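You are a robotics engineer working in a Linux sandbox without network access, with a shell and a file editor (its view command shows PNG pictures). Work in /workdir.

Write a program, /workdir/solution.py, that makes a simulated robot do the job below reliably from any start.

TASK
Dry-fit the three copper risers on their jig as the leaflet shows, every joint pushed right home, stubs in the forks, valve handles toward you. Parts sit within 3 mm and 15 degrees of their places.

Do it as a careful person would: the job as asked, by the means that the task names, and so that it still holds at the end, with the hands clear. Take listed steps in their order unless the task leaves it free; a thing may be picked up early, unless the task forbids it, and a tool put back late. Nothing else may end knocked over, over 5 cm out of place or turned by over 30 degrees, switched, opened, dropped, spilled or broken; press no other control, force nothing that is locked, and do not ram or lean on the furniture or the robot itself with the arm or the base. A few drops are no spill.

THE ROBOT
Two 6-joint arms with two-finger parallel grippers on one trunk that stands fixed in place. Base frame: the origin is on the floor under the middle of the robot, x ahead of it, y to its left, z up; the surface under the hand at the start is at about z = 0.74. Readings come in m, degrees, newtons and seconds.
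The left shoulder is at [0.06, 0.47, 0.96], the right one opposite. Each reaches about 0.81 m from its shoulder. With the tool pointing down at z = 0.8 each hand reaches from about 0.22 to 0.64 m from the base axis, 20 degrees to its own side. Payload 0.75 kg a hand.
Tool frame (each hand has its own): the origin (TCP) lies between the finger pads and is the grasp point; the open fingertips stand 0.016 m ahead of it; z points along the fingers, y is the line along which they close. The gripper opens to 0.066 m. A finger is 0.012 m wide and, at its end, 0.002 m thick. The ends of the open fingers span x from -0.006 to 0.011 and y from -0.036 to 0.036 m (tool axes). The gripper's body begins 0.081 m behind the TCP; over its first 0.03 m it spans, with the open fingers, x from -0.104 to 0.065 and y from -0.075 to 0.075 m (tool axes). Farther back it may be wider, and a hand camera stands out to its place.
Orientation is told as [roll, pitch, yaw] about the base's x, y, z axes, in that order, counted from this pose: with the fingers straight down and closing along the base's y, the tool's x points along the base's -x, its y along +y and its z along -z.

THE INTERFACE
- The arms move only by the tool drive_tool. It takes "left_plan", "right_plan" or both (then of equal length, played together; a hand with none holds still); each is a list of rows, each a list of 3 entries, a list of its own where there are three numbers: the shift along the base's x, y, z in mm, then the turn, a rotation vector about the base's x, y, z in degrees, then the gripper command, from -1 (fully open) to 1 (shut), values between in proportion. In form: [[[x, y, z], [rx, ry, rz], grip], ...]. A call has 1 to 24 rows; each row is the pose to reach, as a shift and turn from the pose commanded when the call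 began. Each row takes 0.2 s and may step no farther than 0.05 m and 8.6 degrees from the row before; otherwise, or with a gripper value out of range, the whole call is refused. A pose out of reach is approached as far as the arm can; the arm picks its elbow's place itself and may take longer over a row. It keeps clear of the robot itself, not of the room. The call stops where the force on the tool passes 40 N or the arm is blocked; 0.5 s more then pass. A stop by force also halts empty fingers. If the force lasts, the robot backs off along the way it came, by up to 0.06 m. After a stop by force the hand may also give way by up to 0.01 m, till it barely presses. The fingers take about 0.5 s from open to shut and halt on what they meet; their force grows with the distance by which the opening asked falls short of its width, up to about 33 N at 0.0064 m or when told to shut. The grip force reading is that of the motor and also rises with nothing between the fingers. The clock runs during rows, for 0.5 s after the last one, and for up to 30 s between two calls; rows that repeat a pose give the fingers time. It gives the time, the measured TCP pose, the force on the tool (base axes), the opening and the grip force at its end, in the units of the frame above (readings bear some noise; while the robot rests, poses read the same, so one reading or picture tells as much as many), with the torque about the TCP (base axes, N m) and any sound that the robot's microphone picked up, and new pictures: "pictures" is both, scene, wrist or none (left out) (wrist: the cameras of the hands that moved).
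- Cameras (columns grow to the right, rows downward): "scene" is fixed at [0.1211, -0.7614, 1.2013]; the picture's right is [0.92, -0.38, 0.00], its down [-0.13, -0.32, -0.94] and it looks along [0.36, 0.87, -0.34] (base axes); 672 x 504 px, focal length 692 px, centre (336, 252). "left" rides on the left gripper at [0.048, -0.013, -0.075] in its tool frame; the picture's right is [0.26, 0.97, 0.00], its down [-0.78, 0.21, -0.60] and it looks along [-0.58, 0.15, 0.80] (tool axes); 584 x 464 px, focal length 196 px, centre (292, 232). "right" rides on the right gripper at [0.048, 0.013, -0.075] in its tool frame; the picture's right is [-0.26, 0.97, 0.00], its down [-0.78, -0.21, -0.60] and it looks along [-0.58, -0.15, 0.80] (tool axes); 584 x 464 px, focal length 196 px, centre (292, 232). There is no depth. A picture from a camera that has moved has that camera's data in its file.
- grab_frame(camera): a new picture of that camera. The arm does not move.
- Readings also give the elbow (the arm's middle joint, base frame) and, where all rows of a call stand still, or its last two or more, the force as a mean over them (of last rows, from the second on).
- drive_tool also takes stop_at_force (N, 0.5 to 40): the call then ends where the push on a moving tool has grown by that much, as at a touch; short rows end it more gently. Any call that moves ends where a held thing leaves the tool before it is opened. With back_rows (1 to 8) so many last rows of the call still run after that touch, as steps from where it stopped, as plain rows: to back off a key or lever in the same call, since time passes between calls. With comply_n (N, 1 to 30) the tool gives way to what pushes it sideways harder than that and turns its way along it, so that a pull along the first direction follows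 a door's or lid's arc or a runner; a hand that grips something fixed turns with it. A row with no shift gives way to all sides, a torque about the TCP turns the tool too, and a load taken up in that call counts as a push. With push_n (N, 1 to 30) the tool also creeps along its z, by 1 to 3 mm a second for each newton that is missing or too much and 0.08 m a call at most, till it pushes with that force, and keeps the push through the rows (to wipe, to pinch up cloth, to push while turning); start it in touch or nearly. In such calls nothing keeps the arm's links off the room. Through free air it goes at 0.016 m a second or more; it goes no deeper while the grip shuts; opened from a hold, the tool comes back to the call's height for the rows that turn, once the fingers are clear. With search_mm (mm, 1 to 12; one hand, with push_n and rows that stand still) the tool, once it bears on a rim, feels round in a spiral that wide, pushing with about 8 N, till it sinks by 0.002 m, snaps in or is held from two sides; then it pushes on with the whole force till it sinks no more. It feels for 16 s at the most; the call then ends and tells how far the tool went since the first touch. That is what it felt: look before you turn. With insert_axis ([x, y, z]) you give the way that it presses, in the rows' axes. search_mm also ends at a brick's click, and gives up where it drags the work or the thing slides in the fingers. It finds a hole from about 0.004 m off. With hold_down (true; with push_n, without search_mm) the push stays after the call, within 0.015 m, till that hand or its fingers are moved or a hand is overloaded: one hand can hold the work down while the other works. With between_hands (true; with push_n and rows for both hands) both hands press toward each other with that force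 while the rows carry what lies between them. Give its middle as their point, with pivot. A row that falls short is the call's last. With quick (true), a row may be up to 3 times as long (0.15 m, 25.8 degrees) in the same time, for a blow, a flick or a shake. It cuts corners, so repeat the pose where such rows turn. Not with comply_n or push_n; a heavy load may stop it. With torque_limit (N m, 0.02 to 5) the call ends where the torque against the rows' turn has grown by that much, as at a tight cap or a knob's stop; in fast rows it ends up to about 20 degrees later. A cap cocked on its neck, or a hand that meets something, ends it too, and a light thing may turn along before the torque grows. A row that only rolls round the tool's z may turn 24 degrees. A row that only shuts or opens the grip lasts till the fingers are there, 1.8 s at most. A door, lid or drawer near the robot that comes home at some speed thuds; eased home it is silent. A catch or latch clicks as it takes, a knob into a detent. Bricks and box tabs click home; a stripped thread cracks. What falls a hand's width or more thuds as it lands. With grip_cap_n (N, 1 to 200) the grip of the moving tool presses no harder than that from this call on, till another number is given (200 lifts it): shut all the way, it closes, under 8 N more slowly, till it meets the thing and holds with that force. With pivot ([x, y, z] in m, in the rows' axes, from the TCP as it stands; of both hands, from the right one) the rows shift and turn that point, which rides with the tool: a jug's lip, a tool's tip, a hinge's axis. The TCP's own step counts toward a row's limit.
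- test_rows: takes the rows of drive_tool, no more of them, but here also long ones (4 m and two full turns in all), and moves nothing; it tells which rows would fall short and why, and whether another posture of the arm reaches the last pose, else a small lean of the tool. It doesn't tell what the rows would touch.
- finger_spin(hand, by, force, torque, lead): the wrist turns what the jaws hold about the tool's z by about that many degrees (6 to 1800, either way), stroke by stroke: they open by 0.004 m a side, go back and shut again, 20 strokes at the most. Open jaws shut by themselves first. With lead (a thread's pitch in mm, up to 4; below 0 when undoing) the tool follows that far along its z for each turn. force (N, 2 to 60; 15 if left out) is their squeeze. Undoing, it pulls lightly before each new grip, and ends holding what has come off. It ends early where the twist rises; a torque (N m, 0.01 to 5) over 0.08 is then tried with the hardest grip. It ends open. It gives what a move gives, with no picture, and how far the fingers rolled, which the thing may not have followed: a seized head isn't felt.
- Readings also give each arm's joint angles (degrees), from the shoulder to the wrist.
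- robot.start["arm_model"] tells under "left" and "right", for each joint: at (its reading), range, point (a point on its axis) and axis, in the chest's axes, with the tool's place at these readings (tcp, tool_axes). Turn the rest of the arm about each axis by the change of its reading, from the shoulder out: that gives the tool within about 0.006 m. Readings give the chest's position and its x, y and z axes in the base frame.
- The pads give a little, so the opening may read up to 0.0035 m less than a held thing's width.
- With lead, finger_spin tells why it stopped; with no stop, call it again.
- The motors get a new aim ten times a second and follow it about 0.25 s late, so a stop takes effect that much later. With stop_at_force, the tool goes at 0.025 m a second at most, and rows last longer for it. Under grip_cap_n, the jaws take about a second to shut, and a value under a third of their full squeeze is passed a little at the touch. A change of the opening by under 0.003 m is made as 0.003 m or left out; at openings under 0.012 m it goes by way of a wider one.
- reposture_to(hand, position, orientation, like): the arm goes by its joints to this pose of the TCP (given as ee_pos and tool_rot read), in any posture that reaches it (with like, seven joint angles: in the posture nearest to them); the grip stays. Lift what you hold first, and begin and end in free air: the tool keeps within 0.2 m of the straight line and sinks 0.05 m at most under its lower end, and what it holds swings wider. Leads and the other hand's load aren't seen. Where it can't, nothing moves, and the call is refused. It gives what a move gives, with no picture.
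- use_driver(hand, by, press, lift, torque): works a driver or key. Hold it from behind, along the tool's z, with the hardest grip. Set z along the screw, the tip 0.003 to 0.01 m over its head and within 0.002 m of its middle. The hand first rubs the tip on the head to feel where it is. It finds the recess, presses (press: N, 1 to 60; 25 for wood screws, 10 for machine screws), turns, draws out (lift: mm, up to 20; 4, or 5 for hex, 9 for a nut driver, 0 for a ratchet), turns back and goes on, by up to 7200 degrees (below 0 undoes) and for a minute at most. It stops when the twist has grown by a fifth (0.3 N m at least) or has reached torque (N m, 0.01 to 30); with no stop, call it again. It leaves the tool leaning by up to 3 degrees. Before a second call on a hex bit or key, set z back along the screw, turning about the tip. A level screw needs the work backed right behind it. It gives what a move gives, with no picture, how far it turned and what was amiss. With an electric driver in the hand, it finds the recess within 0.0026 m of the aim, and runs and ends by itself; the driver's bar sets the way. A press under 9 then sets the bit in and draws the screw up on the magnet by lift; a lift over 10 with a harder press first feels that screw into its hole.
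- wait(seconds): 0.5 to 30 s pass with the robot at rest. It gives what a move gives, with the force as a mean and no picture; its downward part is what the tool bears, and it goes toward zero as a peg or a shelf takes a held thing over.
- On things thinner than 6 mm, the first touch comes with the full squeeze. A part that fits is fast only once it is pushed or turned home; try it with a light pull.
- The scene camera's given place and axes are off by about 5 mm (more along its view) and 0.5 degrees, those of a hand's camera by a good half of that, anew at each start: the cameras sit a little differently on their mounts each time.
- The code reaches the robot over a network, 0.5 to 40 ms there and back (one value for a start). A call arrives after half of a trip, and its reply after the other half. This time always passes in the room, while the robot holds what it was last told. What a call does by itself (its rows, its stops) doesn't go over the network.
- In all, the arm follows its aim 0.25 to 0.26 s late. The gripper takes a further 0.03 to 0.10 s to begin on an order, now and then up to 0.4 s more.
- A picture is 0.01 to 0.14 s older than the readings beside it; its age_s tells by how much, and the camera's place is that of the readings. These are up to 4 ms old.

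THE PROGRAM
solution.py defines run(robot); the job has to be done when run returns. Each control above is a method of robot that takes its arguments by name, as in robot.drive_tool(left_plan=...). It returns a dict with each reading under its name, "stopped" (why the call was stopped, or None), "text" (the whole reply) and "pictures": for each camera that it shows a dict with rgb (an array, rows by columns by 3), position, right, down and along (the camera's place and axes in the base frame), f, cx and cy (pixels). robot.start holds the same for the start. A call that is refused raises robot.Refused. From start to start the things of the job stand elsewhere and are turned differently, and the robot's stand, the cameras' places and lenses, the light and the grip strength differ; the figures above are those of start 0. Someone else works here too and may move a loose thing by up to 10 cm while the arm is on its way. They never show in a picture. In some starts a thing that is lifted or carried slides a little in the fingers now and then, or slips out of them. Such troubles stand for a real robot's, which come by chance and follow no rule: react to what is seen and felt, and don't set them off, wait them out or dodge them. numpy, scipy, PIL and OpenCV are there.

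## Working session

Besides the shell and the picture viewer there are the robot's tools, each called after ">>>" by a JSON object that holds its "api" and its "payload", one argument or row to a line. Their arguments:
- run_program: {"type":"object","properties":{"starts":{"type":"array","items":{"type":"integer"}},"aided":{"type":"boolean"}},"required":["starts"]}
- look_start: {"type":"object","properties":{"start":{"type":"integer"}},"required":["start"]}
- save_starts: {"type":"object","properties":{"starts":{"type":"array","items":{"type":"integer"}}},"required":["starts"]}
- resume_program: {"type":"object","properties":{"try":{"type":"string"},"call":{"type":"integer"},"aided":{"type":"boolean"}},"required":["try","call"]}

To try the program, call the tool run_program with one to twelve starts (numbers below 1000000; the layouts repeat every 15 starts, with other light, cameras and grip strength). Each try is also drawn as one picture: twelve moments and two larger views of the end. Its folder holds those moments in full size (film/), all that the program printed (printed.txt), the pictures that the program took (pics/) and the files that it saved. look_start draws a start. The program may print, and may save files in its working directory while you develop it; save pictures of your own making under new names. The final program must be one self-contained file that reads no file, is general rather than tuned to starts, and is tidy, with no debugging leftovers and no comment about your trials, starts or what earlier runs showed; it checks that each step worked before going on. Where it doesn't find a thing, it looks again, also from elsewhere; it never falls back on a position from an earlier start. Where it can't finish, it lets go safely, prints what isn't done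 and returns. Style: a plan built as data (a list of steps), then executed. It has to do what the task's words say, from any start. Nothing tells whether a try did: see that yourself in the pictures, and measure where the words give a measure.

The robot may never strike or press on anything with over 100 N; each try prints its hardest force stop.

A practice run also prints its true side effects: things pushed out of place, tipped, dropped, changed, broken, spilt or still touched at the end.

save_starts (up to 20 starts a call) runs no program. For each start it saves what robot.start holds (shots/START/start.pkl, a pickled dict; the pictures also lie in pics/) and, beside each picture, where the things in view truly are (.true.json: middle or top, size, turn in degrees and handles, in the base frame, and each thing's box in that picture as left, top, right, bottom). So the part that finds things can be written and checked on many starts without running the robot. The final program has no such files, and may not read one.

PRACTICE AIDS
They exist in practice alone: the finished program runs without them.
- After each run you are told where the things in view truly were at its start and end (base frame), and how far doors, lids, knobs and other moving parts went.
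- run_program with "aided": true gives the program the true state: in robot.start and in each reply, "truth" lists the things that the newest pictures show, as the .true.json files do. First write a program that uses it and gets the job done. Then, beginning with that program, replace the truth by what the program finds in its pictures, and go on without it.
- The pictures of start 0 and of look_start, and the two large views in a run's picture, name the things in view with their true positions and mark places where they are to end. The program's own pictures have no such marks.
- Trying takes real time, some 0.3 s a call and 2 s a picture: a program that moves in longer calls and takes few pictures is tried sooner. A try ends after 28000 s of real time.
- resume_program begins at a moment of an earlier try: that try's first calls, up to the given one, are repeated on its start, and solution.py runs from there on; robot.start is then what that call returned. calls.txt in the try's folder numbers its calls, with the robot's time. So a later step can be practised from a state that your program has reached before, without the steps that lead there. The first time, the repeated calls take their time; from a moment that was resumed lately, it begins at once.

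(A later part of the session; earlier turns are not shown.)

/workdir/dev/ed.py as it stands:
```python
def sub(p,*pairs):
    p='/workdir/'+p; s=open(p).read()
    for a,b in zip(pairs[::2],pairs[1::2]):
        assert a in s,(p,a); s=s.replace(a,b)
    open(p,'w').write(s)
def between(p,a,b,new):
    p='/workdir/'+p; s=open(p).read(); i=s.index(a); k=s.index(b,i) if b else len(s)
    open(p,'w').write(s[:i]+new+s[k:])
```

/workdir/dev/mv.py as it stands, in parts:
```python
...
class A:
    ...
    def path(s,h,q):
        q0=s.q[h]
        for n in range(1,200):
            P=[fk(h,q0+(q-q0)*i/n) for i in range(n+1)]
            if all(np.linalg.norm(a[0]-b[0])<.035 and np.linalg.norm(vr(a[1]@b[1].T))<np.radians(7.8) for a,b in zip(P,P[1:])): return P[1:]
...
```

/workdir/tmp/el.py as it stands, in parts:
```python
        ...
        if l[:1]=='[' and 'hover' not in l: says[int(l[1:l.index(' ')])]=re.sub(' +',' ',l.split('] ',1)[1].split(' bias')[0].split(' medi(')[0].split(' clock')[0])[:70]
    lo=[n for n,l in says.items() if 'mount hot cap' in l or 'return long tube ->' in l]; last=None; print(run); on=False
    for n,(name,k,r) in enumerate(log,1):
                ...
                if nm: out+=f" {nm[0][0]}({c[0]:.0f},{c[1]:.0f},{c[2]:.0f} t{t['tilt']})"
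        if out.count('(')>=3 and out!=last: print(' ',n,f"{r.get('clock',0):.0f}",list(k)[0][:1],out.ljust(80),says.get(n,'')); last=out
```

```bash
cd /workdir; python3 - <<'E'
import sys; sys.path.insert(0,'dev')
from ed import *
sub('tmp/el.py',"""lo=[n for n,l in says.items() if 'mount hot cap' in l or 'return long tube ->' in l]""","""lo=[int(l[1:l.index(' ')])-8 for l in L if 'return long tube ->' in l]""","out.count('(')>=3","out.count('(')>=2 and 'e(' in out")
E
python3 tmp/el.py 040_start{10,5} | cut -c1-160; python3 tmp/el.py 040_start3 | cut -c1-160 | tail -n +14; python3 tmp/lt.py return 'long tube' 040_start3 | wc -l;  awk '/^\[39[3-9]|^\[40[0-9]/' runs/040_start3/exp.txt | cut -c1-150
```

```text
040_start10
  512 1088 r  m(2,0,-47 t4) e(-5,0,-9 t94) l(-58,1,4 t87)                                      push to -4.0 4N -> -5.6 aside 2.4 [-11.5, -6.3, 0.5]
  513 1090 r  m(1,0,-48 t1) e(-8,0,-9 t92) l(-61,1,3 t87)                                     
  516 1092 r  m(0,0,-48 t1) e(-8,0,-9 t92) l(-61,1,3 t87)                                     
  517 1093 r  m(0,0,-48 t0) e(-10,0,-9 t90) l(-64,1,0 t91)                                    
  621 1322 r  m(0,0,-48 t0) e(-10,0,-9 t90) l(-64,1,0 t91) c(-122,2,-1 t93)                   
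  624 1324 r  m(0,0,-48 t0) e(-10,0,-9 t90) l(-64,1,0 t91) c(-124,0,-2 t92)                   
  625 1325 r  m(0,0,-48 t0) e(-10,0,-9 t90) l(-64,1,0 t91) c(-123,1,-1 t93)                   
  626 1327 r  m(0,0,-48 t0) e(-9,0,-9 t90) l(-62,0,0 t90) c(-113,0,-1 t92)                     push to 7.7 0.5N -> 7.8 aside 1.0 [-1.7, 0.3, 0.3]
  629 1330 r  m(0,0,-48 t0) e(-9,0,-9 t91) l(-63,0,0 t91) c(-123,1,-1 t92)                    
  632 1333 r  m(1,0,-48 t1) e(-8,0,-9 t90) l(-62,-1,0 t91) c(-112,-2,-1 t91)                   push to 7.7 0.5N -> 8.1 aside 1.9 [-0.9, -0.8, -0.9]
  635 1336 r  m(0,0,-48 t1) e(-9,0,-9 t91) l(-62,0,0 t91) c(-122,0,-1 t93)                    
  638 1338 r  m(0,0,-48 t1) e(-9,1,-9 t90) l(-62,0,0 t90) c(-110,-1,0 t93)                     push to 7.7 0.5N -> 6.7 aside 0.6 [-1.0, 1.4, 1.3]
  641 1341 r  m(1,0,-47 t3) e(-6,-1,-9 t91) l(-59,1,0 t92) c(-107,3,-2 t93)                    push to -2.0 2N -> 3.3 aside 3.6 [-6.3, -1.4, 3.2]
  642 1344 r  m(2,-1,-47 t4) e(-5,-1,-9 t92) l(-58,1,0 t92) c(-105,3,-1 t94)                   push to -4.0 4N -> 1.2 aside 4.4 [-9.6, -2.4, 2.1]
  643 1347 r  m(1,0,-47 t3) e(-7,0,-9 t91) l(-60,1,0 t92) c(-107,2,-2 t94)                    
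  646 1349 r  m(1,0,-47 t2) e(-7,0,-9 t91) l(-61,1,0 t92) c(-107,1,-2 t94)                    
  647 1350 r  m(0,0,-48 t0) e(-10,0,-8 t88) l(-64,1,-1 t93) c(-110,2,-4 t94)                  
  672 1413 r  m(0,0,-48 t0) e(-10,0,-8 t88) l(-64,1,-1 t94) c(-111,1,-4 t94)                  
  673 1420 l  m(0,0,-48 t0) e(-10,0,-8 t88) l(-64,1,-1 t93) c(-110,2,-3 t94)                  
  674 1423 l  m(0,0,-48 t0) e(-10,0,-8 t89) l(-64,1,-1 t93) c(-110,2,-3 t94)                   watch d143 axis74 own101
  679 1426 r  m(1,0,-48 t2) e(-8,0,-9 t90) l(-61,0,0 t92) c(-103,0,-2 t90)                     push to -2.0 2N -> -4.2 aside 1.4 [-6.6, -6.0, 1.5]
  680 1429 r  m(2,0,-47 t3) e(-6,0,-9 t91) l(-60,1,0 t91) c(-101,1,-1 t91)                     push to -4.0 4N -> -7.2 aside 1.5 [-8.2, -5.3, 1.7]
  681 1432 r  m(0,0,-48 t1) e(-11,1,-9 t89) l(-65,1,0 t92) c(-106,0,-2 t91)                   
  682 0 c  m(0,0,-48 t1) e(-11,1,-9 t90) l(-65,1,0 t92) c(-106,0,-2 t91)                   
  684 1433 r  m(0,0,-48 t1) e(-11,1,-9 t90) l(-65,1,0 t91) c(-106,0,-1 t91)                   
  685 1434 r  m(0,0,-48 t1) e(-11,1,-7 t88) l(-65,1,-1 t94) c(-106,0,-4 t94)                  
040_start5
  499 1094 r  m(2,0,-47 t4) e(-5,-1,-9 t93) l(-58,1,2 t91)                                     push to -4.0 4N -> -5.4 aside 1.9 [-5.9, 1.2, 4.3]
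  500 1097 r  m(0,0,-48 t1) e(-9,0,-9 t92) l(-62,1,3 t92)                                     
  503 1098 r  m(0,0,-48 t1) e(-8,0,-9 t92) l(-62,1,3 t92)                                     
  504 1100 r  m(0,0,-48 t1) e(-9,0,-8 t89) l(-63,1,-1 t88)                                    
  637 1348 r  m(0,0,-48 t1) e(-9,0,-8 t89) l(-63,1,-1 t88) c(-123,2,-1 t94)                   
  638 1349 r  m(0,0,-48 t1) e(-9,0,-8 t89) l(-63,1,-1 t88) c(-124,2,-2 t94)                   
  639 1351 r  m(1,-1,-47 t2) e(-8,-1,-8 t90) l(-61,1,-1 t87) c(-116,3,-3 t94)                  push to 7.7 0.5N -> 11.2 aside 1.8 [-6.3, -6.8, 3.1]
  642 1354 r  m(1,0,-47 t2) e(-8,-1,-8 t90) l(-61,1,-1 t87) c(-105,3,-3 t92)                   push to -2.0 2N -> 0.7 aside 2.1 [-7.5, -5.0, 2.4]
  643 1357 r  m(1,0,-47 t3) e(-6,-1,-8 t92) l(-59,1,1 t89) c(-100,3,0 t92)                     push to -4.0 4N -> -3.8 aside 3.0 [-5.6, -1.2, 0.9]
  644 1360 r  m(0,0,-48 t1) e(-9,-1,-9 t90) l(-62,1,0 t89) c(-104,2,-1 t91)                   
  646 0 c  m(0,0,-48 t1) e(-9,-1,-9 t90) l(-62,0,0 t89) c(-103,2,-1 t91)                    meas [ 0. 0. -1.2] tilt 3 0.66 0.53
  647 1362 r  m(0,-1,-48 t1) e(-9,-1,-9 t90) l(-62,0,0 t90) c(-103,1,0 t91)                   
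  648 1362 r  m(0,-1,-48 t1) e(-9,-1,-9 t90) l(-62,0,-1 t88) c(-103,1,-2 t92)                 
  495 1045 r  m(2,0,-47 t3) e(-6,1,-8 t93) l(-63,1,-1 t85) c(-104,1,-4 t95)                   
  499 1048 r  m(1,0,-47 t2) e(-8,0,-8 t92) l(-65,1,-1 t86) c(-106,1,-4 t95)                   
  524 1111 r  m(1,0,-47 t2) e(-7,0,-8 t91) l(-66,1,-1 t86) c(-107,1,-4 t95)                   
  525 1118 l  m(1,0,-47 t2) e(-7,0,-8 t90) l(-66,1,-1 t87) c(-107,2,-3 t94)                   
  526 1122 l  m(1,0,-47 t2) e(-8,0,-8 t90) l(-66,1,-1 t87) c(-107,2,-3 t94)                    watch d145 axis69 own104
  529 1125 r  m(1,0,-47 t3) e(-6,0,-9 t92) l(-64,1,0 t88) c(-105,2,-2 t91)                     push to -2.0 2N -> -1.5 aside 0.7 [-8.3, -4.7, 1.1]
  530 1127 r  m(2,0,-47 t4) e(-5,0,-9 t94) l(-61,1,1 t89) c(-102,2,0 t91)                      push to -4.0 4N -> -4.3 aside 1.4 [-10.9, -3.7, 0.7]
  531 1130 r  m(0,0,-48 t0) e(-10,0,-10 t90) l(-63,1,0 t90) c(-104,1,0 t91)                   
  535 1132 r  m(0,0,-48 t0) e(-10,1,-8 t89) l(-64,1,-1 t87) c(-105,1,-3 t93)                  
24
[394 1015s]   meas [ 0.6 -1.5 17.5] tilt 3 0.74 0.66 bias [-0.5 -0.8 -0.4] slip [-0.1  0.3 -5.8] [ 2.  5. -0.] elbo[0.0 -0.7 -0.6|0 1 -1] medi(545,-13
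[395 1018s]      hover [16.7  0.8]
[396 1020s]      push to 6.7 0.5N -> 7.9 aside 0.6 [0.9, 2.1, 2.2]
[399 1118s] == mount return long tube -> ['review'] clock 848 cpu 154 mem 456
[408 1142s]   fault None 0.51 0.73 elbo[0.6 -0.8 1.1|0 0 0] long[0.3 0.3 -0.9|0 -4 -1] rel 0.4 medi(545,-130,797 t1 y104) elbo(536,-131,838 t89 y90) l
[408 1142s] == review return long tube -> [] clock 875 cpu 155 mem 456
[408 1145s] take cap@[-271, 180] R c5.6 hold[0, 0, 11] d12 az121/t51/r1 > az21/t43/r-153
```

```bash
cd /workdir && ls && wc -l src/*.py
```

```text
build.py
dev
pics
runs
shots
solution.py
src
start0
tmp
   166 src/a_base.py
   371 src/b_shapes.py
   233 src/c_arms.py
   163 src/d_vision.py
   214 src/e_survey.py
   183 src/f_plan.py
   275 src/g_job.py
   388 src/h_work.py
  1993 total
```

```bash
cd /workdir && cat src/a_base.py src/b_shapes.py src/c_arms.py
```

```text
"""Dry-fits the three copper risers on their jig.

Both hands first photograph the bench. The pictures calibrate the arms and give the places of the jig, the
leaflet and the parts. Then the steps in PLAN are done in turn: one hand brings a part to its joint, the other
hand's camera measures part and joint, and the part is eased in, pushed home and checked in new pictures.

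Lengths are in metres and angles in radians, except in the tables of shapes (mm) and where a name says degrees.
"""
import itertools
from collections import Counter, namedtuple
from functools import cached_property

import cv2
import numpy as np
from scipy.linalg import block_diag
from scipy.ndimage import uniform_filter1d
from scipy.sparse.csgraph import dijkstra
from scipy.spatial import ConvexHull
from scipy.spatial.transform import Rotation

MM, DEG = 1e-3, np.pi / 180
X, Y, Z = np.eye(3)
RNG = np.random.default_rng(0)


class Trouble(Exception):
    """A step did not work out."""


class Missing(Trouble):
    """The map has no part of a kind that is needed."""


class NoWay(Trouble):
    """An arm finds no clear way to its goal."""


class Unjoined(Trouble):
    """A part has not entered its joint."""


class Lost(Trouble):
    """A part is not where the map has it."""

    def __init__(self, part):
        super().__init__(f"a {part.name} is not where it was")
        self.part = part


# ---------------------------------------------------------------- frames

def norm(v):
    return np.linalg.norm(v, axis=-1)


def unit(v):
    return v / np.maximum(norm(v), 1e-12)[..., None]


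def turn(axis, angle):
    """Rotation matrices about a coordinate axis (0, 1 or 2)."""
    c, s = np.cos(angle), np.sin(angle)
    i, j = (axis + 1) % 3, (axis + 2) % 3
    R = np.zeros(np.shape(angle) + (3, 3))
    R[..., axis, axis], R[..., i, i], R[..., j, j], R[..., j, i], R[..., i, j] = 1, c, c, s, -s
    return R


def from_rotvec(w):
    return Rotation.from_rotvec(w).as_matrix()


def to_rotvec(R):
    return Rotation.from_matrix(R).as_rotvec()


def frame(R=np.eye(3), p=(0, 0, 0)):
    T = np.zeros(np.broadcast_shapes(np.shape(R)[:-2], np.shape(p)[:-1]) + (4, 4))
    T[..., :3, :3], T[..., :3, 3], T[..., 3, 3] = R, p, 1
    return T


def shift(p):
    return frame(p=p)


def inv(T):
    R = np.swapaxes(T[..., :3, :3], -1, -2)
    return frame(R, -(R @ T[..., :3, 3:])[..., 0])


def apply(T, points):
    return np.asarray(points) @ T[:3, :3].T + T[:3, 3]


def placed(T, points):
    """Points carried by frames, one frame to each point."""
    return (T[..., :3, :3] @ np.asarray(points)[..., None])[..., 0] + T[..., :3, 3]


def twisted(T, x):
    """T shifted by x[:3] and turned about its own origin by x[3:]."""
    return frame(from_rotvec(x[3:]) @ T[:3, :3], T[:3, 3] + x[:3])


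def twist_between(A, B):
    return np.r_[B[:3, 3] - A[:3, 3], to_rotvec(B[:3, :3] @ A[:3, :3].T)]


def angle_between(a, b):
    return np.arccos(np.clip((unit(a) * unit(b)).sum(-1), -1, 1))


def swing(a, b):
    """The least rotation that takes direction a to direction b."""
    return from_rotvec(unit(np.cross(a, b)) * angle_between(a, b)[..., None])


def grid(*axes):
    return [a.ravel() for a in np.meshgrid(*axes, indexing="ij")]


def leaning(azimuth, tilt, roll):
    """Tool axes that lean from straight down toward an azimuth. Roll 0 has the camera under the fingers."""
    return turn(2, azimuth) @ turn(1, -tilt) @ np.diag([-1.0, 1, -1]) @ turn(2, roll)


# ---------------------------------------------------------------- arm kinematics

UPPER, FORE, HAND, CRANK = np.hypot(0.3, 0.06), 0.3, 0.1997, np.arctan2(0.06, 0.3)
TOOL_AXES = turn(1, np.pi / 2)
LOWEST = np.radians([-120, -80, 20, -171, 12, -171])
HIGHEST = np.radians([120, 69.5, 165, 171, 120, 171])


def chain(shoulder, q):
    """Tool frame, and a point and the direction of each joint's axis."""
    q = np.moveaxis(q, -1, 0)
    waist = turn(2, q[0])
    elbow = shoulder + (waist @ turn(1, q[1] + CRANK))[..., 2] * UPPER
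    fore = waist @ turn(1, q[1] + q[2] - np.pi / 2) @ turn(0, q[3])
    wrist = elbow + fore[..., 0] * FORE
    hand = fore @ turn(1, q[4]) @ turn(0, q[5])
    base = shoulder + 0 * elbow
    points = np.stack([base, base, elbow, wrist, wrist, wrist], -2)
    axes = np.stack([waist[..., 2], waist[..., 1], waist[..., 1], fore[..., 0], fore[..., 1], hand[..., 0]], -2)
    return frame(hand @ TOOL_AXES, wrist + hand[..., 0] * HAND), points, axes


def inverse(shoulder, T):
    """Joint angles for tool frames, with the wrist bent the positive way; NaN out of reach."""
    w = T[..., :3, 3] - T[..., :3, 2] * HAND - shoulder
    cosine = (norm(w) ** 2 - UPPER ** 2 - FORE ** 2) / (2 * UPPER * FORE)
    bend = np.arccos(np.where(np.abs(cosine) < 1, cosine, np.nan))
    waist = np.arctan2(w[..., 1], w[..., 0])
    lift = np.arctan2(norm(w[..., :2]), w[..., 2]) - np.arctan2(FORE * np.sin(bend), UPPER + FORE * cosine)
    M = turn(1, np.pi / 2 - lift - bend) @ turn(2, -waist) @ T[..., :3, :3] @ TOOL_AXES.T
    return np.stack([waist, lift - CRANK, bend + CRANK, np.arctan2(M[..., 1, 0], -M[..., 2, 0]),
                     np.arccos(M[..., 0, 0].clip(-1, 1)), np.arctan2(M[..., 0, 1], M[..., 0, 2])], -1)


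def strain(q):
    """How awkward postures are: 0 well inside the joints' ranges, infinite outside."""
    room = np.nan_to_num(np.minimum(q - LOWEST, HIGHEST - q), nan=-1) / DEG
    cost = (np.clip(1 - room / [20, 15, 30, 15, 15, 15], 0, 1) ** 2).sum(-1)
    return np.where(room.min(-1) > 0, cost, np.inf)


# ---------------------------------------------------------------- solids
# A solid tells its distance from points, whether it hides them, its surface, and its outline as seen from an eye.

GLINT = 0.2 * MM  # polished sides mirror what lies behind them, and so look this much thinner


class Rod:
    """A cylinder from a to b. `lines` names its visible edges: s sides, a and b rims, A and B bores."""

    def __init__(self, a, b, diameter, lines="sab", bore=0):
        self.a, self.b, self.lines = np.array(a) * MM, np.array(b) * MM, lines
        self.radius, self.bore, self.length = diameter * MM / 2, bore * MM / 2, norm(self.b - self.a)
        self.axis = unit(self.b - self.a)
        self.across = np.linalg.svd(self.axis[None])[2][1:]
        self.corners = np.vstack([end + self.radius * self.ring(1, 0.4) for end in (self.a, self.b)])

    def ring(self, radius, step):
        t = np.linspace(0, 2 * np.pi, max(8, int(2 * np.pi * radius / step)), endpoint=False)
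        return np.c_[np.cos(t), np.sin(t)] @ self.across

    def surface(self, step):
        ring = self.ring(self.radius, step)
        return np.vstack([c + self.radius * ring for c in np.linspace(self.a, self.b, int(self.length / step) + 2)]
                         + [c + self.radius / 2 * ring[::2] for c in (self.a, self.b)])

    def distance(self, points):
        d = points - self.a
        along = d @ self.axis
        side = np.sqrt(np.maximum(np.einsum("ij,ij->i", d, d) - along ** 2, 0)) - self.radius
        end = np.abs(along - self.length / 2) - self.length / 2
        return np.minimum(np.maximum(side, end), 0) + np.sqrt(np.maximum(side, 0) ** 2 + np.maximum(end, 0) ** 2)

    def hides(self, points, eye, grow):
        o, d = points - self.a, eye - points
        o_along, d_along = o @ self.axis, d @ self.axis + 1e-12
        o, d = o - o_along[..., None] * self.axis, d - d_along[..., None] * self.axis
        a, b, c = (d * d).sum(-1) + 1e-15, (o * d).sum(-1), (o * o).sum(-1) - (self.radius + grow) ** 2
        root = np.sqrt(np.maximum(b * b - a * c, 0))
        t0, t1 = (-grow - o_along) / d_along, (self.length + grow - o_along) / d_along
        enter = np.maximum((-b - root) / a, np.minimum(t0, t1))
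        leave = np.minimum((-b + root) / a, np.maximum(t0, t1))
        return np.maximum(enter, 0) < np.minimum(leave, 1)

    def outline(self, eye, step):
        """Pairs of points on the edges and the edges' directions there."""
        toward = eye - self.a - (eye - self.a) @ self.axis * self.axis
        if "s" in self.lines and norm(toward) > 1.2 * self.radius:
            c, toward = self.radius / norm(toward), unit(toward)
            n = max(2, int(self.length / step))
            spine = self.a + np.outer((np.arange(n) + 0.5) / n, self.b - self.a)
            for sign in (1, -1):
                out = c * toward + sign * np.sqrt(1 - c * c) * np.cross(self.axis, toward)
                yield spine + (self.radius - GLINT) * out, np.tile(self.axis, (n, 1))
        for key in self.lines.replace("s", ""):
            radius = self.radius if key.islower() else self.bore
            ring = self.ring(radius, step)
            yield (self.a if key in "aA" else self.b) + radius * ring, np.cross(self.axis, ring)


class Hull:
    """The convex hull of some corners. It shows its sharp edges and its silhouette."""

    def __init__(self, corners, lines=True, sharp=40 * DEG):
        self.corners, self.lines = np.array(corners, float) * MM, lines
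        hull = ConvexHull(self.corners)
        self.planes, self.faces = np.unique(hull.equations.round(7), axis=0), self.corners[hull.simplices]
        folds = [(np.delete(hull.simplices[i], k), (i, j)) for i, others in enumerate(hull.neighbors)
                 for k, j in enumerate(others) if i < j and hull.equations[i, :3] @ hull.equations[j, :3] < 0.999]
        ends, sides = np.moveaxis(folds, 1, 0)
        self.edges, self.sides = self.corners[ends], hull.equations[sides]
        self.sharp = angle_between(self.sides[:, 0, :3], self.sides[:, 1, :3]) > sharp

    def surface(self, step):
        u, v = grid(*[np.linspace(0, 1, int(2 * np.ptp(self.corners, axis=0).max() / step) + 2)] * 2)
        points = np.vstack([self.corners] + [np.linspace(a, b, 60) for a, b in self.edges]
                           + [np.c_[u, v, 1 - u - v][u + v <= 1] @ face for face in self.faces])
        return points[np.unique((points / step).round(), axis=0, return_index=True)[1]]

    def distance(self, points):
        return (self.planes[:, :3] @ points.T + self.planes[:, 3:]).max(0)

    def hides(self, points, eye, grow):
        height = points @ self.planes[:, :3].T + self.planes[:, 3] - grow
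        slope = (eye - points) @ self.planes[:, :3].T + 1e-12
        t = -height / slope
        return np.where(slope < 0, t, 0).max(-1).clip(0) < np.where(slope > 0, t, 1).min(-1).clip(max=1)

    def outline(self, eye, step):
        for a, b in self.edges[self.sharp | ((self.sides @ np.r_[eye, 1]).prod(1) < 0)] if self.lines else ():
            n = round(norm(b - a) / step)
            if n:
                yield a + np.outer((np.arange(n) + 0.5) / n, b - a), np.tile(unit(b - a), (n, 1))


def box(xs, ys, zs, lines=True):
    return Hull(list(itertools.product(xs, ys, zs)), lines)


def cushion(xs, ys, zs, radius):
    """A box with rounded edges."""
    inner = np.array(list(itertools.product(*[(low + radius, high - radius) for low, high in (xs, ys, zs)])))
    ball = unit(np.array([d for d in itertools.product((-1.0, 0, 1), repeat=3) if 0 < np.count_nonzero(d) < 3]))
    return Hull((inner[:, None] + radius * ball).reshape(-1, 3), sharp=np.pi)


def upright(z0, z1, diameter, lines="sab", bore=0):
    return Rod((0, 0, z0), (0, 0, z1), diameter, lines, bore)


def lathe(profile, sides=16):
    """A smooth solid through rings given as (height, diameter)."""
    return Hull([turn(2, 2 * np.pi * i / sides) @ (0, d / 2, z) for z, d in profile for i in range(sides)], sharp=55 * DEG)


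class Shape:
    """A union of solids. When it moves, points `step` mm apart stand for it and keep `pad` mm of extra room."""

    def __init__(self, *solids, step=4, pad=0):
        self.solids, self.step, self.pad = solids, step * MM, pad * MM
        corners = np.vstack([s.corners for s in solids])
        self.middle, self.half = (corners.min(0) + corners.max(0)) / 2, np.ptp(corners, axis=0) / 2

    @cached_property
    def skin(self):
        points = np.vstack([s.surface(self.step) for s in self.solids])
        return points[self.distance(points) > -0.5 * MM]

    @cached_property
    def bunches(self):
        bunches = [self.skin]
        while len(bunches[0]) > 20:
            bunches = [half for b in bunches for half in np.array_split(b[b[:, np.ptp(b, axis=0).argmax()].argsort()], 2)]
        return np.array([np.resize(b, (20, 3)) for b in bunches])

    def distance(self, points):
        return np.min([s.distance(points) for s in self.solids], axis=0)

    def hides(self, T, points, eye, grow):
        back = inv(T)
        points, eye = apply(back, points), apply(back, eye)
        near = norm(np.cross(self.middle - eye, unit(points - eye))) < norm(self.half) + 3 * MM
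        if near.any():
            eye = np.broadcast_to(eye, points.shape)[near]
            near[near] = np.any([s.hides(points[near], eye, grow) for s in self.solids], axis=0)
        return near

    def outline(self, T, eye, step):
        eye = apply(inv(T), eye)
        points, directions = zip(*[line for s in self.solids for line in s.outline(eye, step)])
        return apply(T, np.vstack(points)), np.vstack(directions) @ T[:3, :3].T


class Thing:
    """A shape at a place."""

    def __init__(self, name, shape, T):
        self.name, self.shape, self.T = name, shape, T

    @property
    def middle(self):
        return apply(self.T, self.shape.middle)


def clearance(movers, things, enough):
    """How far, up to `enough`, shapes stay from the things. `movers` pairs each shape with its frames."""
    frames = np.stack([T for _, T in movers], 1)
    if len(frames) > 300:
        return np.concatenate([clearance([(shape, T[batch]) for shape, T in movers], things, enough)
                               for batch in np.array_split(np.arange(len(frames)), len(frames) // 150)])
    owner = np.repeat(np.arange(len(movers)), [len(shape.bunches) for shape, _ in movers])
    bunches, pads = np.vstack([shape.bunches for shape, _ in movers]), np.array([s.pad for s, _ in movers])[owner]
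    radii = norm(bunches - bunches.mean(1, keepdims=True)).max(1) + pads
    centres = np.hstack([shape.bunches.mean(1) @ np.swapaxes(T[:, :3, :3], 1, 2) + T[:, None, :3, 3] for shape, T in movers])
    room = np.full(len(frames), enough)
    for thing in things if len(frames) else ():
        back, shape = inv(thing.T), thing.shape
        local = apply(back, centres.reshape(-1, 3)).reshape(centres.shape)
        x, y, z = np.moveaxis(np.abs(local - shape.middle) - shape.half, -1, 0)
        i, k = np.nonzero((np.maximum(np.maximum(x, y), z) - radii < room[:, None]) & (room[:, None] > -5 * MM))
        if len(i):
            close = shape.distance(local[i, k]) - radii[k] < room[i]
            i, k = i[close], k[close]
            T = back @ frames[i, owner[k]]
            points = bunches[k] @ np.swapaxes(T[:, :3, :3], 1, 2) + T[:, None, :3, 3]
            np.minimum.at(room, i, shape.distance(points.reshape(-1, 3)).reshape(-1, 20).min(1) - pads[k])
    return room
< truncated lines 355-488 >
...-33.6, 2.9, 17))]
    return Kind([upright(0, 14, 21.8, "sa"), upright(14, 27.8, 26, "sa"), lathe([(27.8, 29), (36.2, 29)], 6),
                 upright(36.2, 49, 21.8, "sbB", 19.3), cushion((-34, -15.5), (-7, 7), (17.5, 31.5), 1.5), Hull(wing, sharp=np.pi)],
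                on_axis((7, 43), 21.8) + on_axis([20], 25.5) + [(np.array([-29, 0, 38]), Z, 5.8, 180)],
                [STANDING, FLAT, FLAT.T], None, False)


def arrester():
    return Kind([upright(0, 23, 15.7, "sa"), lathe([(22, 15), (26, 26.2), (71.2, 26.2), (76, 22.4), (78.5, 12.2), (79.3, 5)], 20)],
                on_axis((33, 42, 51, 60, 66), 26), [STANDING, LYING])


JIG = Shape(box((-80, 35), (-120, 120), (-BOARD, 0)), *[Rod((0, y, 0), (0, y, 4), 48, "b") for y in RISERS.values()],
            *[box((-50, -46), y + np.array(ys), zs) for y in RISERS.values()
              for ys, zs in (((-14, 14), (0, 79)), ((-14, -9), (79, 93)), ((9, 14), (79, 93)))])
FLANGE = Shape(upright(4, COLLAR, 22.3, "sbB", 16))
FLANGES = {riser: shift(np.array([0, y, 25 - LEG if riser == "return" else 0]) * MM) for riser, y in RISERS.items()}
DEPTHS = {"medium tube": 11.7, "cap": 13.7}
TOPS = {"flange": COLLAR, "medium tube": 65, "long tube": 95, "short tube": 45, "tee": 50, "red valve": 49, "blue valve": 49}
BRANCHES = {"tee": 25, "elbow": LEG}
KINDS = {
    "medium tube": tube(65, [STANDING, LYING]), "long tube": tube(95, [LYING]),
    "short tube": tube(45, [STANDING, LYING]), "tee": tee(), "elbow": elbow(),
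    "cap": Kind([upright(0, 14.5, SLEEVE)], on_axis((8, 11), SLEEVE), [STANDING, LYING]),
    "red valve": valve(), "blue valve": valve(), "arrester": arrester(),
}


def depth(part):
    """How deep a part goes into its joint, by its name."""
    return DEPTHS.get(part, SOCKET) * MM


def outlet(base, part):
    """Where a part sits when it is home, in the frame of the one that takes it (both by name)."""
    if part == "long tube":
        return frame(turn(1, -np.pi / 2), np.array([SOCKET - BRANCHES[base], 0, BRANCHES[base]]) * MM)
    return shift((TOPS[base] * MM - depth(part)) * Z)


# What stands fixed round the jig, in the jig's frame: the bench, the tube rack and cradle, and the next stations.
BENCH_HEIGHT = 0.74
BENCH = Shape(box((-312, 500), (-900, 900), (-60, -BOARD), False))
RACK = Shape(box((-155, 32), (152, 239), (-BOARD, 10)))
RACK_HOLES = shift(np.array([(x, y, -12.5) for x in (-137, -89, -41, 7) for y in (172, 218)]) * MM)
CRADLE = Shape(box((-125, 13), (-218, -160), (-BOARD, -12)))
NEIGHBOURS = [Shape(box(xs, ys, (-BOARD, top), False)) for xs, ys, top in (
    ((-136, -10), (304, 357), 78), ((-10, 50), (304, 357), 28), ((-58, 58), (400, 700), 150), ((-180, -128), (380, 700), 60),
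    ((-258, -222), (332, 700), 10), ((-270, -148), (-362, -260), 14), ((-98, 18), (-340, -302), 40), ((-200, 60), (-700, -380), 110))]
PLINTH = Shape(box((-300, 205), (-700, 700), (0, 840), False))


# ---------------------------------------------------------------- driving soft joints

STIFFNESS = np.array([95.0, 265, 300, 67, 120, 30])
FRICTION = np.radians([0.26, 0.09, 0.36, 0.08, 0.06, 0.27])
GEAR_LOSS = np.array([0, 0.53, 0, 0, 0, 0])
MOMENTS = (4.8, 2.7, 0.57)
NUDGE = np.radians([0, 0, 0, 0, 0, 2.0])
PARK = np.radians([0, -20, 100, 0, 80, 0])


class Arm:
    """One arm. `q` is where its joints truly stand, `aim` what the robot has been told, as it counts them."""

    def __init__(self, name, reading):
        self.name, self.sign = name, 1 if name == "right" else -1
        self.shoulder = np.array([0.06, -0.47 * self.sign, 0.96])
        self.offset, self.mount, self.excess = np.zeros((3, 6))
        self.opening, self.held, self.grip, self.grasp, self.bias = OPEN, None, None, None, np.eye(4)
        self.read(reading)
        self.aim = self.counted - self.sag(self.counted) + 0.4 * GEAR_LOSS * np.abs(self.sag(self.counted))
        picture = reading["pictures"][name]
        axes = Rotation.from_matrix(np.array([picture[key] for key in ("right", "down", "along")]).T).as_matrix()
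        self.lens = inv(self.read_pose) @ frame(axes, picture["position"])

    def read(self, reading):
        def get(key):
            return np.array(reading[f"{self.name}_{key}"], float)

        coarse = np.radians(get("joint angles"))[[0, 1, 3, 4, 5, 6]] * [self.sign, 1, 1, self.sign, 1, self.sign]
        R = Rotation.from_euler("xyz", get("tool_rot"), degrees=True).as_matrix() @ leaning(0, 0, 0)
        self.read_pose = frame(R, get("ee_pos"))
        self.counted = coarse
        J = self.jacobian(coarse) / np.array([0.1 * MM] * 3 + [0.04 * DEG] * 3)[:, None]
        miss = twist_between(self.pose(coarse), self.read_pose) / np.array([0.1 * MM] * 3 + [0.04 * DEG] * 3)
        self.counted = coarse + np.linalg.solve(J.T @ J + np.eye(6) / (0.04 * DEG) ** 2, J.T @ miss)
        self.width = float(get("width"))
        if self.held:
            self.held.T = self.pose() @ self.grip

    @property
    def q(self):
        return self.counted + self.offset

    def holds(self):
        """Whether the jaws still stand as wide as the part they took."""
        return bool(self.held) and abs(self.width + MM - self.held.shape.grasps.width[self.grasp]) < 3.5 * MM

    def pose(self, q=None):
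        return chain(self.shoulder, self.q if q is None else q)[0]

    def camera(self, q=None):
        return self.pose(q) @ twisted(self.lens, self.mount)

    def movers(self, q, opening, load=True):
        """The shapes of forearm, gripper and load, with their frames in the postures q."""
        T, points, axes = chain(self.shoulder, q)
        along, across = axes[..., 3, :], axes[..., 4, :]
        forearm = frame(np.stack([along, across, np.cross(along, across)], -1), points[..., 3, :])
        return hand(T, opening) + [(FOREARM, forearm)] + ([(self.held.shape, T @ self.grip)] if load and self.held else [])

    def things(self, q=None):
        return [Thing(self.name, shape, T) for shape, T in self.movers(self.q if q is None else q, self.width, False)]

    def solve(self, T):
        return inverse(self.shoulder, T)

    def jacobian(self, q, point=(0, 0, 0)):
        T, points, axes = chain(self.shoulder, q)
        return np.vstack([np.cross(axes, apply(T, point) - points).T, axes.T])

    def sag(self, q):
        """How far the arm's weight bends each joint."""
        T, points, axes = chain(self.shoulder, q)
        links = (points[..., 2, :] - points[..., 1, :], points[..., 3, :] - points[..., 2, :], T[..., :3, 2])
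        return sum(moment * (axes * np.cross(unit(link), -Z)[..., None, :]).sum(-1) * (np.arange(6) < joints)
                   for link, moment, joints in zip(links, MOMENTS, (2, 3, 6))) / STIFFNESS

    def friction(self, q):
        """How far each joint's aim has to lead it before it moves."""
        return FRICTION + GEAR_LOSS * np.abs(self.sag(q))

    def line(self, T):
        """Postures along the straight line to the tool frame T."""
        A = self.pose()
        x = twist_between(A, T)
        n = int(max(norm(x[:3]) / (8 * MM), norm(x[3:]) / (4 * DEG))) + 1
        path = self.solve(np.array([twisted(A, x * (i + 1) / n) for i in range(n)]))
        if not np.abs(np.diff(np.vstack([self.q, path]), axis=0)).max() < 45 * DEG:
            raise Trouble(f"the {self.name} arm cannot follow a straight line there")
        return path

    def trim(self, start, T, point, axis, slack):
        """A posture close by that puts a point of the tool as T does. Stiff joints stay put where they can."""
        across = np.eye(3) - np.outer(axis, axis)
        W = block_diag(across / (0.25 * MM) + np.outer(axis, axis) / slack, (across + 0.25 * np.outer(axis, axis)) / DEG)
        options = []
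        for moving in itertools.product((False, True), repeat=3):
            q, use = start.copy(), np.array(moving + (True,) * 3)
            for _ in range(3):
                A = self.pose(q)
                miss = W @ np.r_[apply(T, point) - apply(A, point), twist_between(A, T)[3:]]
                J = (W @ self.jacobian(q, point))[:, use]
                damping = 1 / (8 * DEG) ** 2
                step = np.linalg.solve(J.T @ J + damping * np.eye(use.sum()), J.T @ miss + damping * (start - q)[use])
                q[use] += step
            options.append((((miss - J @ step) ** 2).sum() + np.dot(moving, (1, 1, 2.5)), q))
        return min(options, key=lambda option: option[0])[1]

    def paced(self, path, pace):
        """Postures along a path, one for each row, that ease in and out."""
        knots = np.vstack([self.q, path])
        count = (np.abs(np.diff(knots, axis=0)).max(1) / (2 * DEG)).astype(int) + 1
        fine = np.vstack([knots[:1]] + [np.linspace(a, b, n + 1)[1:] for a, b, n in zip(knots, knots[1:], count)])
        T = self.pose(fine)
        steps = np.max([norm(np.diff(T[:, :3, 3], axis=0)) / pace,
                        norm(to_rotvec(T[1:, :3, :3] @ np.swapaxes(T[:-1, :3, :3], 1, 2))) / min(7 * DEG, pace / 0.15),
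                        np.abs(np.diff(fine, axis=0)).max(1) / (10 * DEG)], axis=0)
        s = np.r_[0, np.cumsum(steps + 1e-9)]
        n = int(s[-1] + min(s[-1], 1)) + 1
        speed = np.minimum(np.minimum(np.arange(1, n + 1) / 1.5, np.arange(n, 0, -1) / 2.5), 1)
        at = np.cumsum(speed) / speed.sum() * s[-1]
        return np.stack([np.interp(at, s, column) for column in fine.T], 1)

    def schedule(self, path, pace, push=None):
        """Aims that make the joints follow a path against their friction, and then exert a push or come to ease."""
        rows, slow = self.paced(path, pace), pace < 20 * MM
        driven = np.abs(rows - self.q).max(0) > 0.02 * DEG
        self.excess *= np.exp(-np.abs(rows - self.q).max() / (30 * DEG))
        lead = self.aim + self.sag(self.counted) - self.counted
        ease, friction, aims = np.where(driven, -self.excess, lead), self.friction(rows[-1]), []
        if push is not None:
            ease = ease + self.jacobian(rows[-1], push[1])[:3].T @ push[0] / STIFFNESS

        def add(q, way, rate, until=np.inf):
            nonlocal lead
            while True:
                gap = ease + friction * way * driven - lead
                lead = lead + gap / max(1, np.abs(gap).max() / rate)
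                aims.append(q - self.offset - self.sag(q - self.offset) + lead)
                if np.abs(gap).max() - rate <= until:
                    return

        way = np.sign(rows[0] - self.q)
        if slow and driven[1:3].any():
            add(self.q, way, 0.5 * DEG, 0.2 * DEG)
        for before, q in zip([self.q, *rows], rows):
            way = np.where(np.abs(q - before) > 1e-5, np.sign(q - before), way)
            add(q, way, 0.8 * DEG)
        if driven[:3].any():
            add(rows[-1], way, 0.5 * DEG, 0)
        if push is None:
            for nudge in (1, -1, 0):
                add(rows[-1], 0, 0.35 * DEG)
                aims[-1] += slow * nudge * NUDGE
        return np.array(aims), driven

    def stir(self, q, point, axis, radii):
        """Changes of aim that circle a point of the tool round an axis, by the joints that move easily."""
        J, ease = self.jacobian(q, point), np.array([0.25, 0, 0, 1, 1, 1])
        A = np.vstack([np.linalg.svd(axis[None])[2][1:] @ J[:3], 0.3 * axis @ J[:3], 0.02 * J[3:]]) * ease
        phase = np.arange(len(radii)) + RNG.uniform(0, 2 * np.pi)
        circle = np.c_[np.cos(phase), np.sin(phase)] * np.array(radii)[:, None] * MM
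        changes = ease * (np.linalg.solve(A.T @ A + 0.015 ** 2 * np.eye(6), A.T)[:, :2] @ circle.T).T
        return changes + (ease > 0) * np.clip(3 * np.diff(changes, axis=0, prepend=0), -FRICTION, FRICTION)


class Body:
    """Both arms, and the calls that move them."""

    def __init__(self, robot):
        self.robot = robot
        self.left, self.right = self.arms = [Arm(name, robot.start) for name in ("left", "right")]

    def other(self, arm):
        return self.left if arm is self.right else self.right

    def play(self, aims):
        """Send rows of aims to the robot."""
        count = max(map(len, aims.values()))
        for first in range(0, count, 24):
            plans, ends = {}, {}
            for arm, rows in aims.items():
                rows = rows[np.minimum(np.arange(first, min(first + 24, count)), len(rows) - 1)]
                ends[arm], twists = rows[-1].copy(), [twist_between(arm.pose(arm.aim), T) for T in arm.pose(rows)]
                plans[arm.name + "_plan"] = [[(x[:3] / MM).tolist(), (x[3:] / DEG).tolist(), 1 - 2 * arm.opening / OPEN]
                                             for x in twists]
            try:
                reply = self.robot.drive_tool(**plans)
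            except self.robot.Refused as refusal:
                raise Trouble(f"the robot refuses a move ({refusal})") from None
            for arm in self.arms:
                arm.aim = ends.get(arm, arm.aim)
                arm.read(reply)
            stop = reply["stopped"] or next((key for key in reply if "out of reach" in key), None)
            if stop:
                for arm in aims:
                    arm.aim = arm.counted - (0 if "measured one" in stop else arm.sag(arm.counted))
                raise Trouble(stop)

    def move(self, paths, pace=30 * MM, free=True):
        """Follow joint paths at `pace` per row. Moves through free air teach how far the joints overshoot their goals."""
        plans = {arm: arm.schedule(path, pace) for arm, path in paths.items()}
        self.play({arm: aims for arm, (aims, _) in plans.items()})
        for arm, path in paths.items() if free else ():
            arm.excess += 0.35 * plans[arm][1] * np.clip(arm.q - np.atleast_2d(path)[-1], -0.6 * DEG, 0.6 * DEG)

    def slide(self, arm, T, pace=12 * MM, free=True):
        self.move({arm: arm.line(T)}, pace, free)

    def settle(self, arm, T, point, axis, within, slack):
        """Trim the arm till a point of the tool is where T puts it, `within` across an axis and `slack` along it."""
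        for _ in range(4):
            miss, askew = apply(T, point) - apply(arm.pose(), point), norm(twist_between(arm.pose(), T)[3:])
            if norm(np.cross(miss, axis)) < within and abs(miss @ axis) < slack and askew < 3 * DEG:
                return
            self.move({arm: arm.trim(arm.q, T, point, axis, slack)}, 4 * MM)

    def push(self, arm, T, axis, force, radii=()):
        """Move the held part against an axis to where the tool frame T puts it, add a force, then stir it."""
        tip = arm.grip[:3, 3]
        end = arm.trim(arm.q, T, tip, axis, 0.5 * MM)
        aims = arm.schedule([end], 2.5 * MM, (-force * axis, tip))[0]
        self.play({arm: np.vstack([aims, aims[-1] + arm.stir(end, tip, axis, (*radii, 0))])})

    def ease(self, arm):
        """Take the load off the joints where they stand."""
        self.play({arm: np.linspace(arm.aim, arm.counted - arm.sag(arm.counted), 4)[1:]})

    def set_jaws(self, arm, opening):
        arm.opening = opening
        self.play({arm: np.tile(arm.aim, (2, 1))})
```

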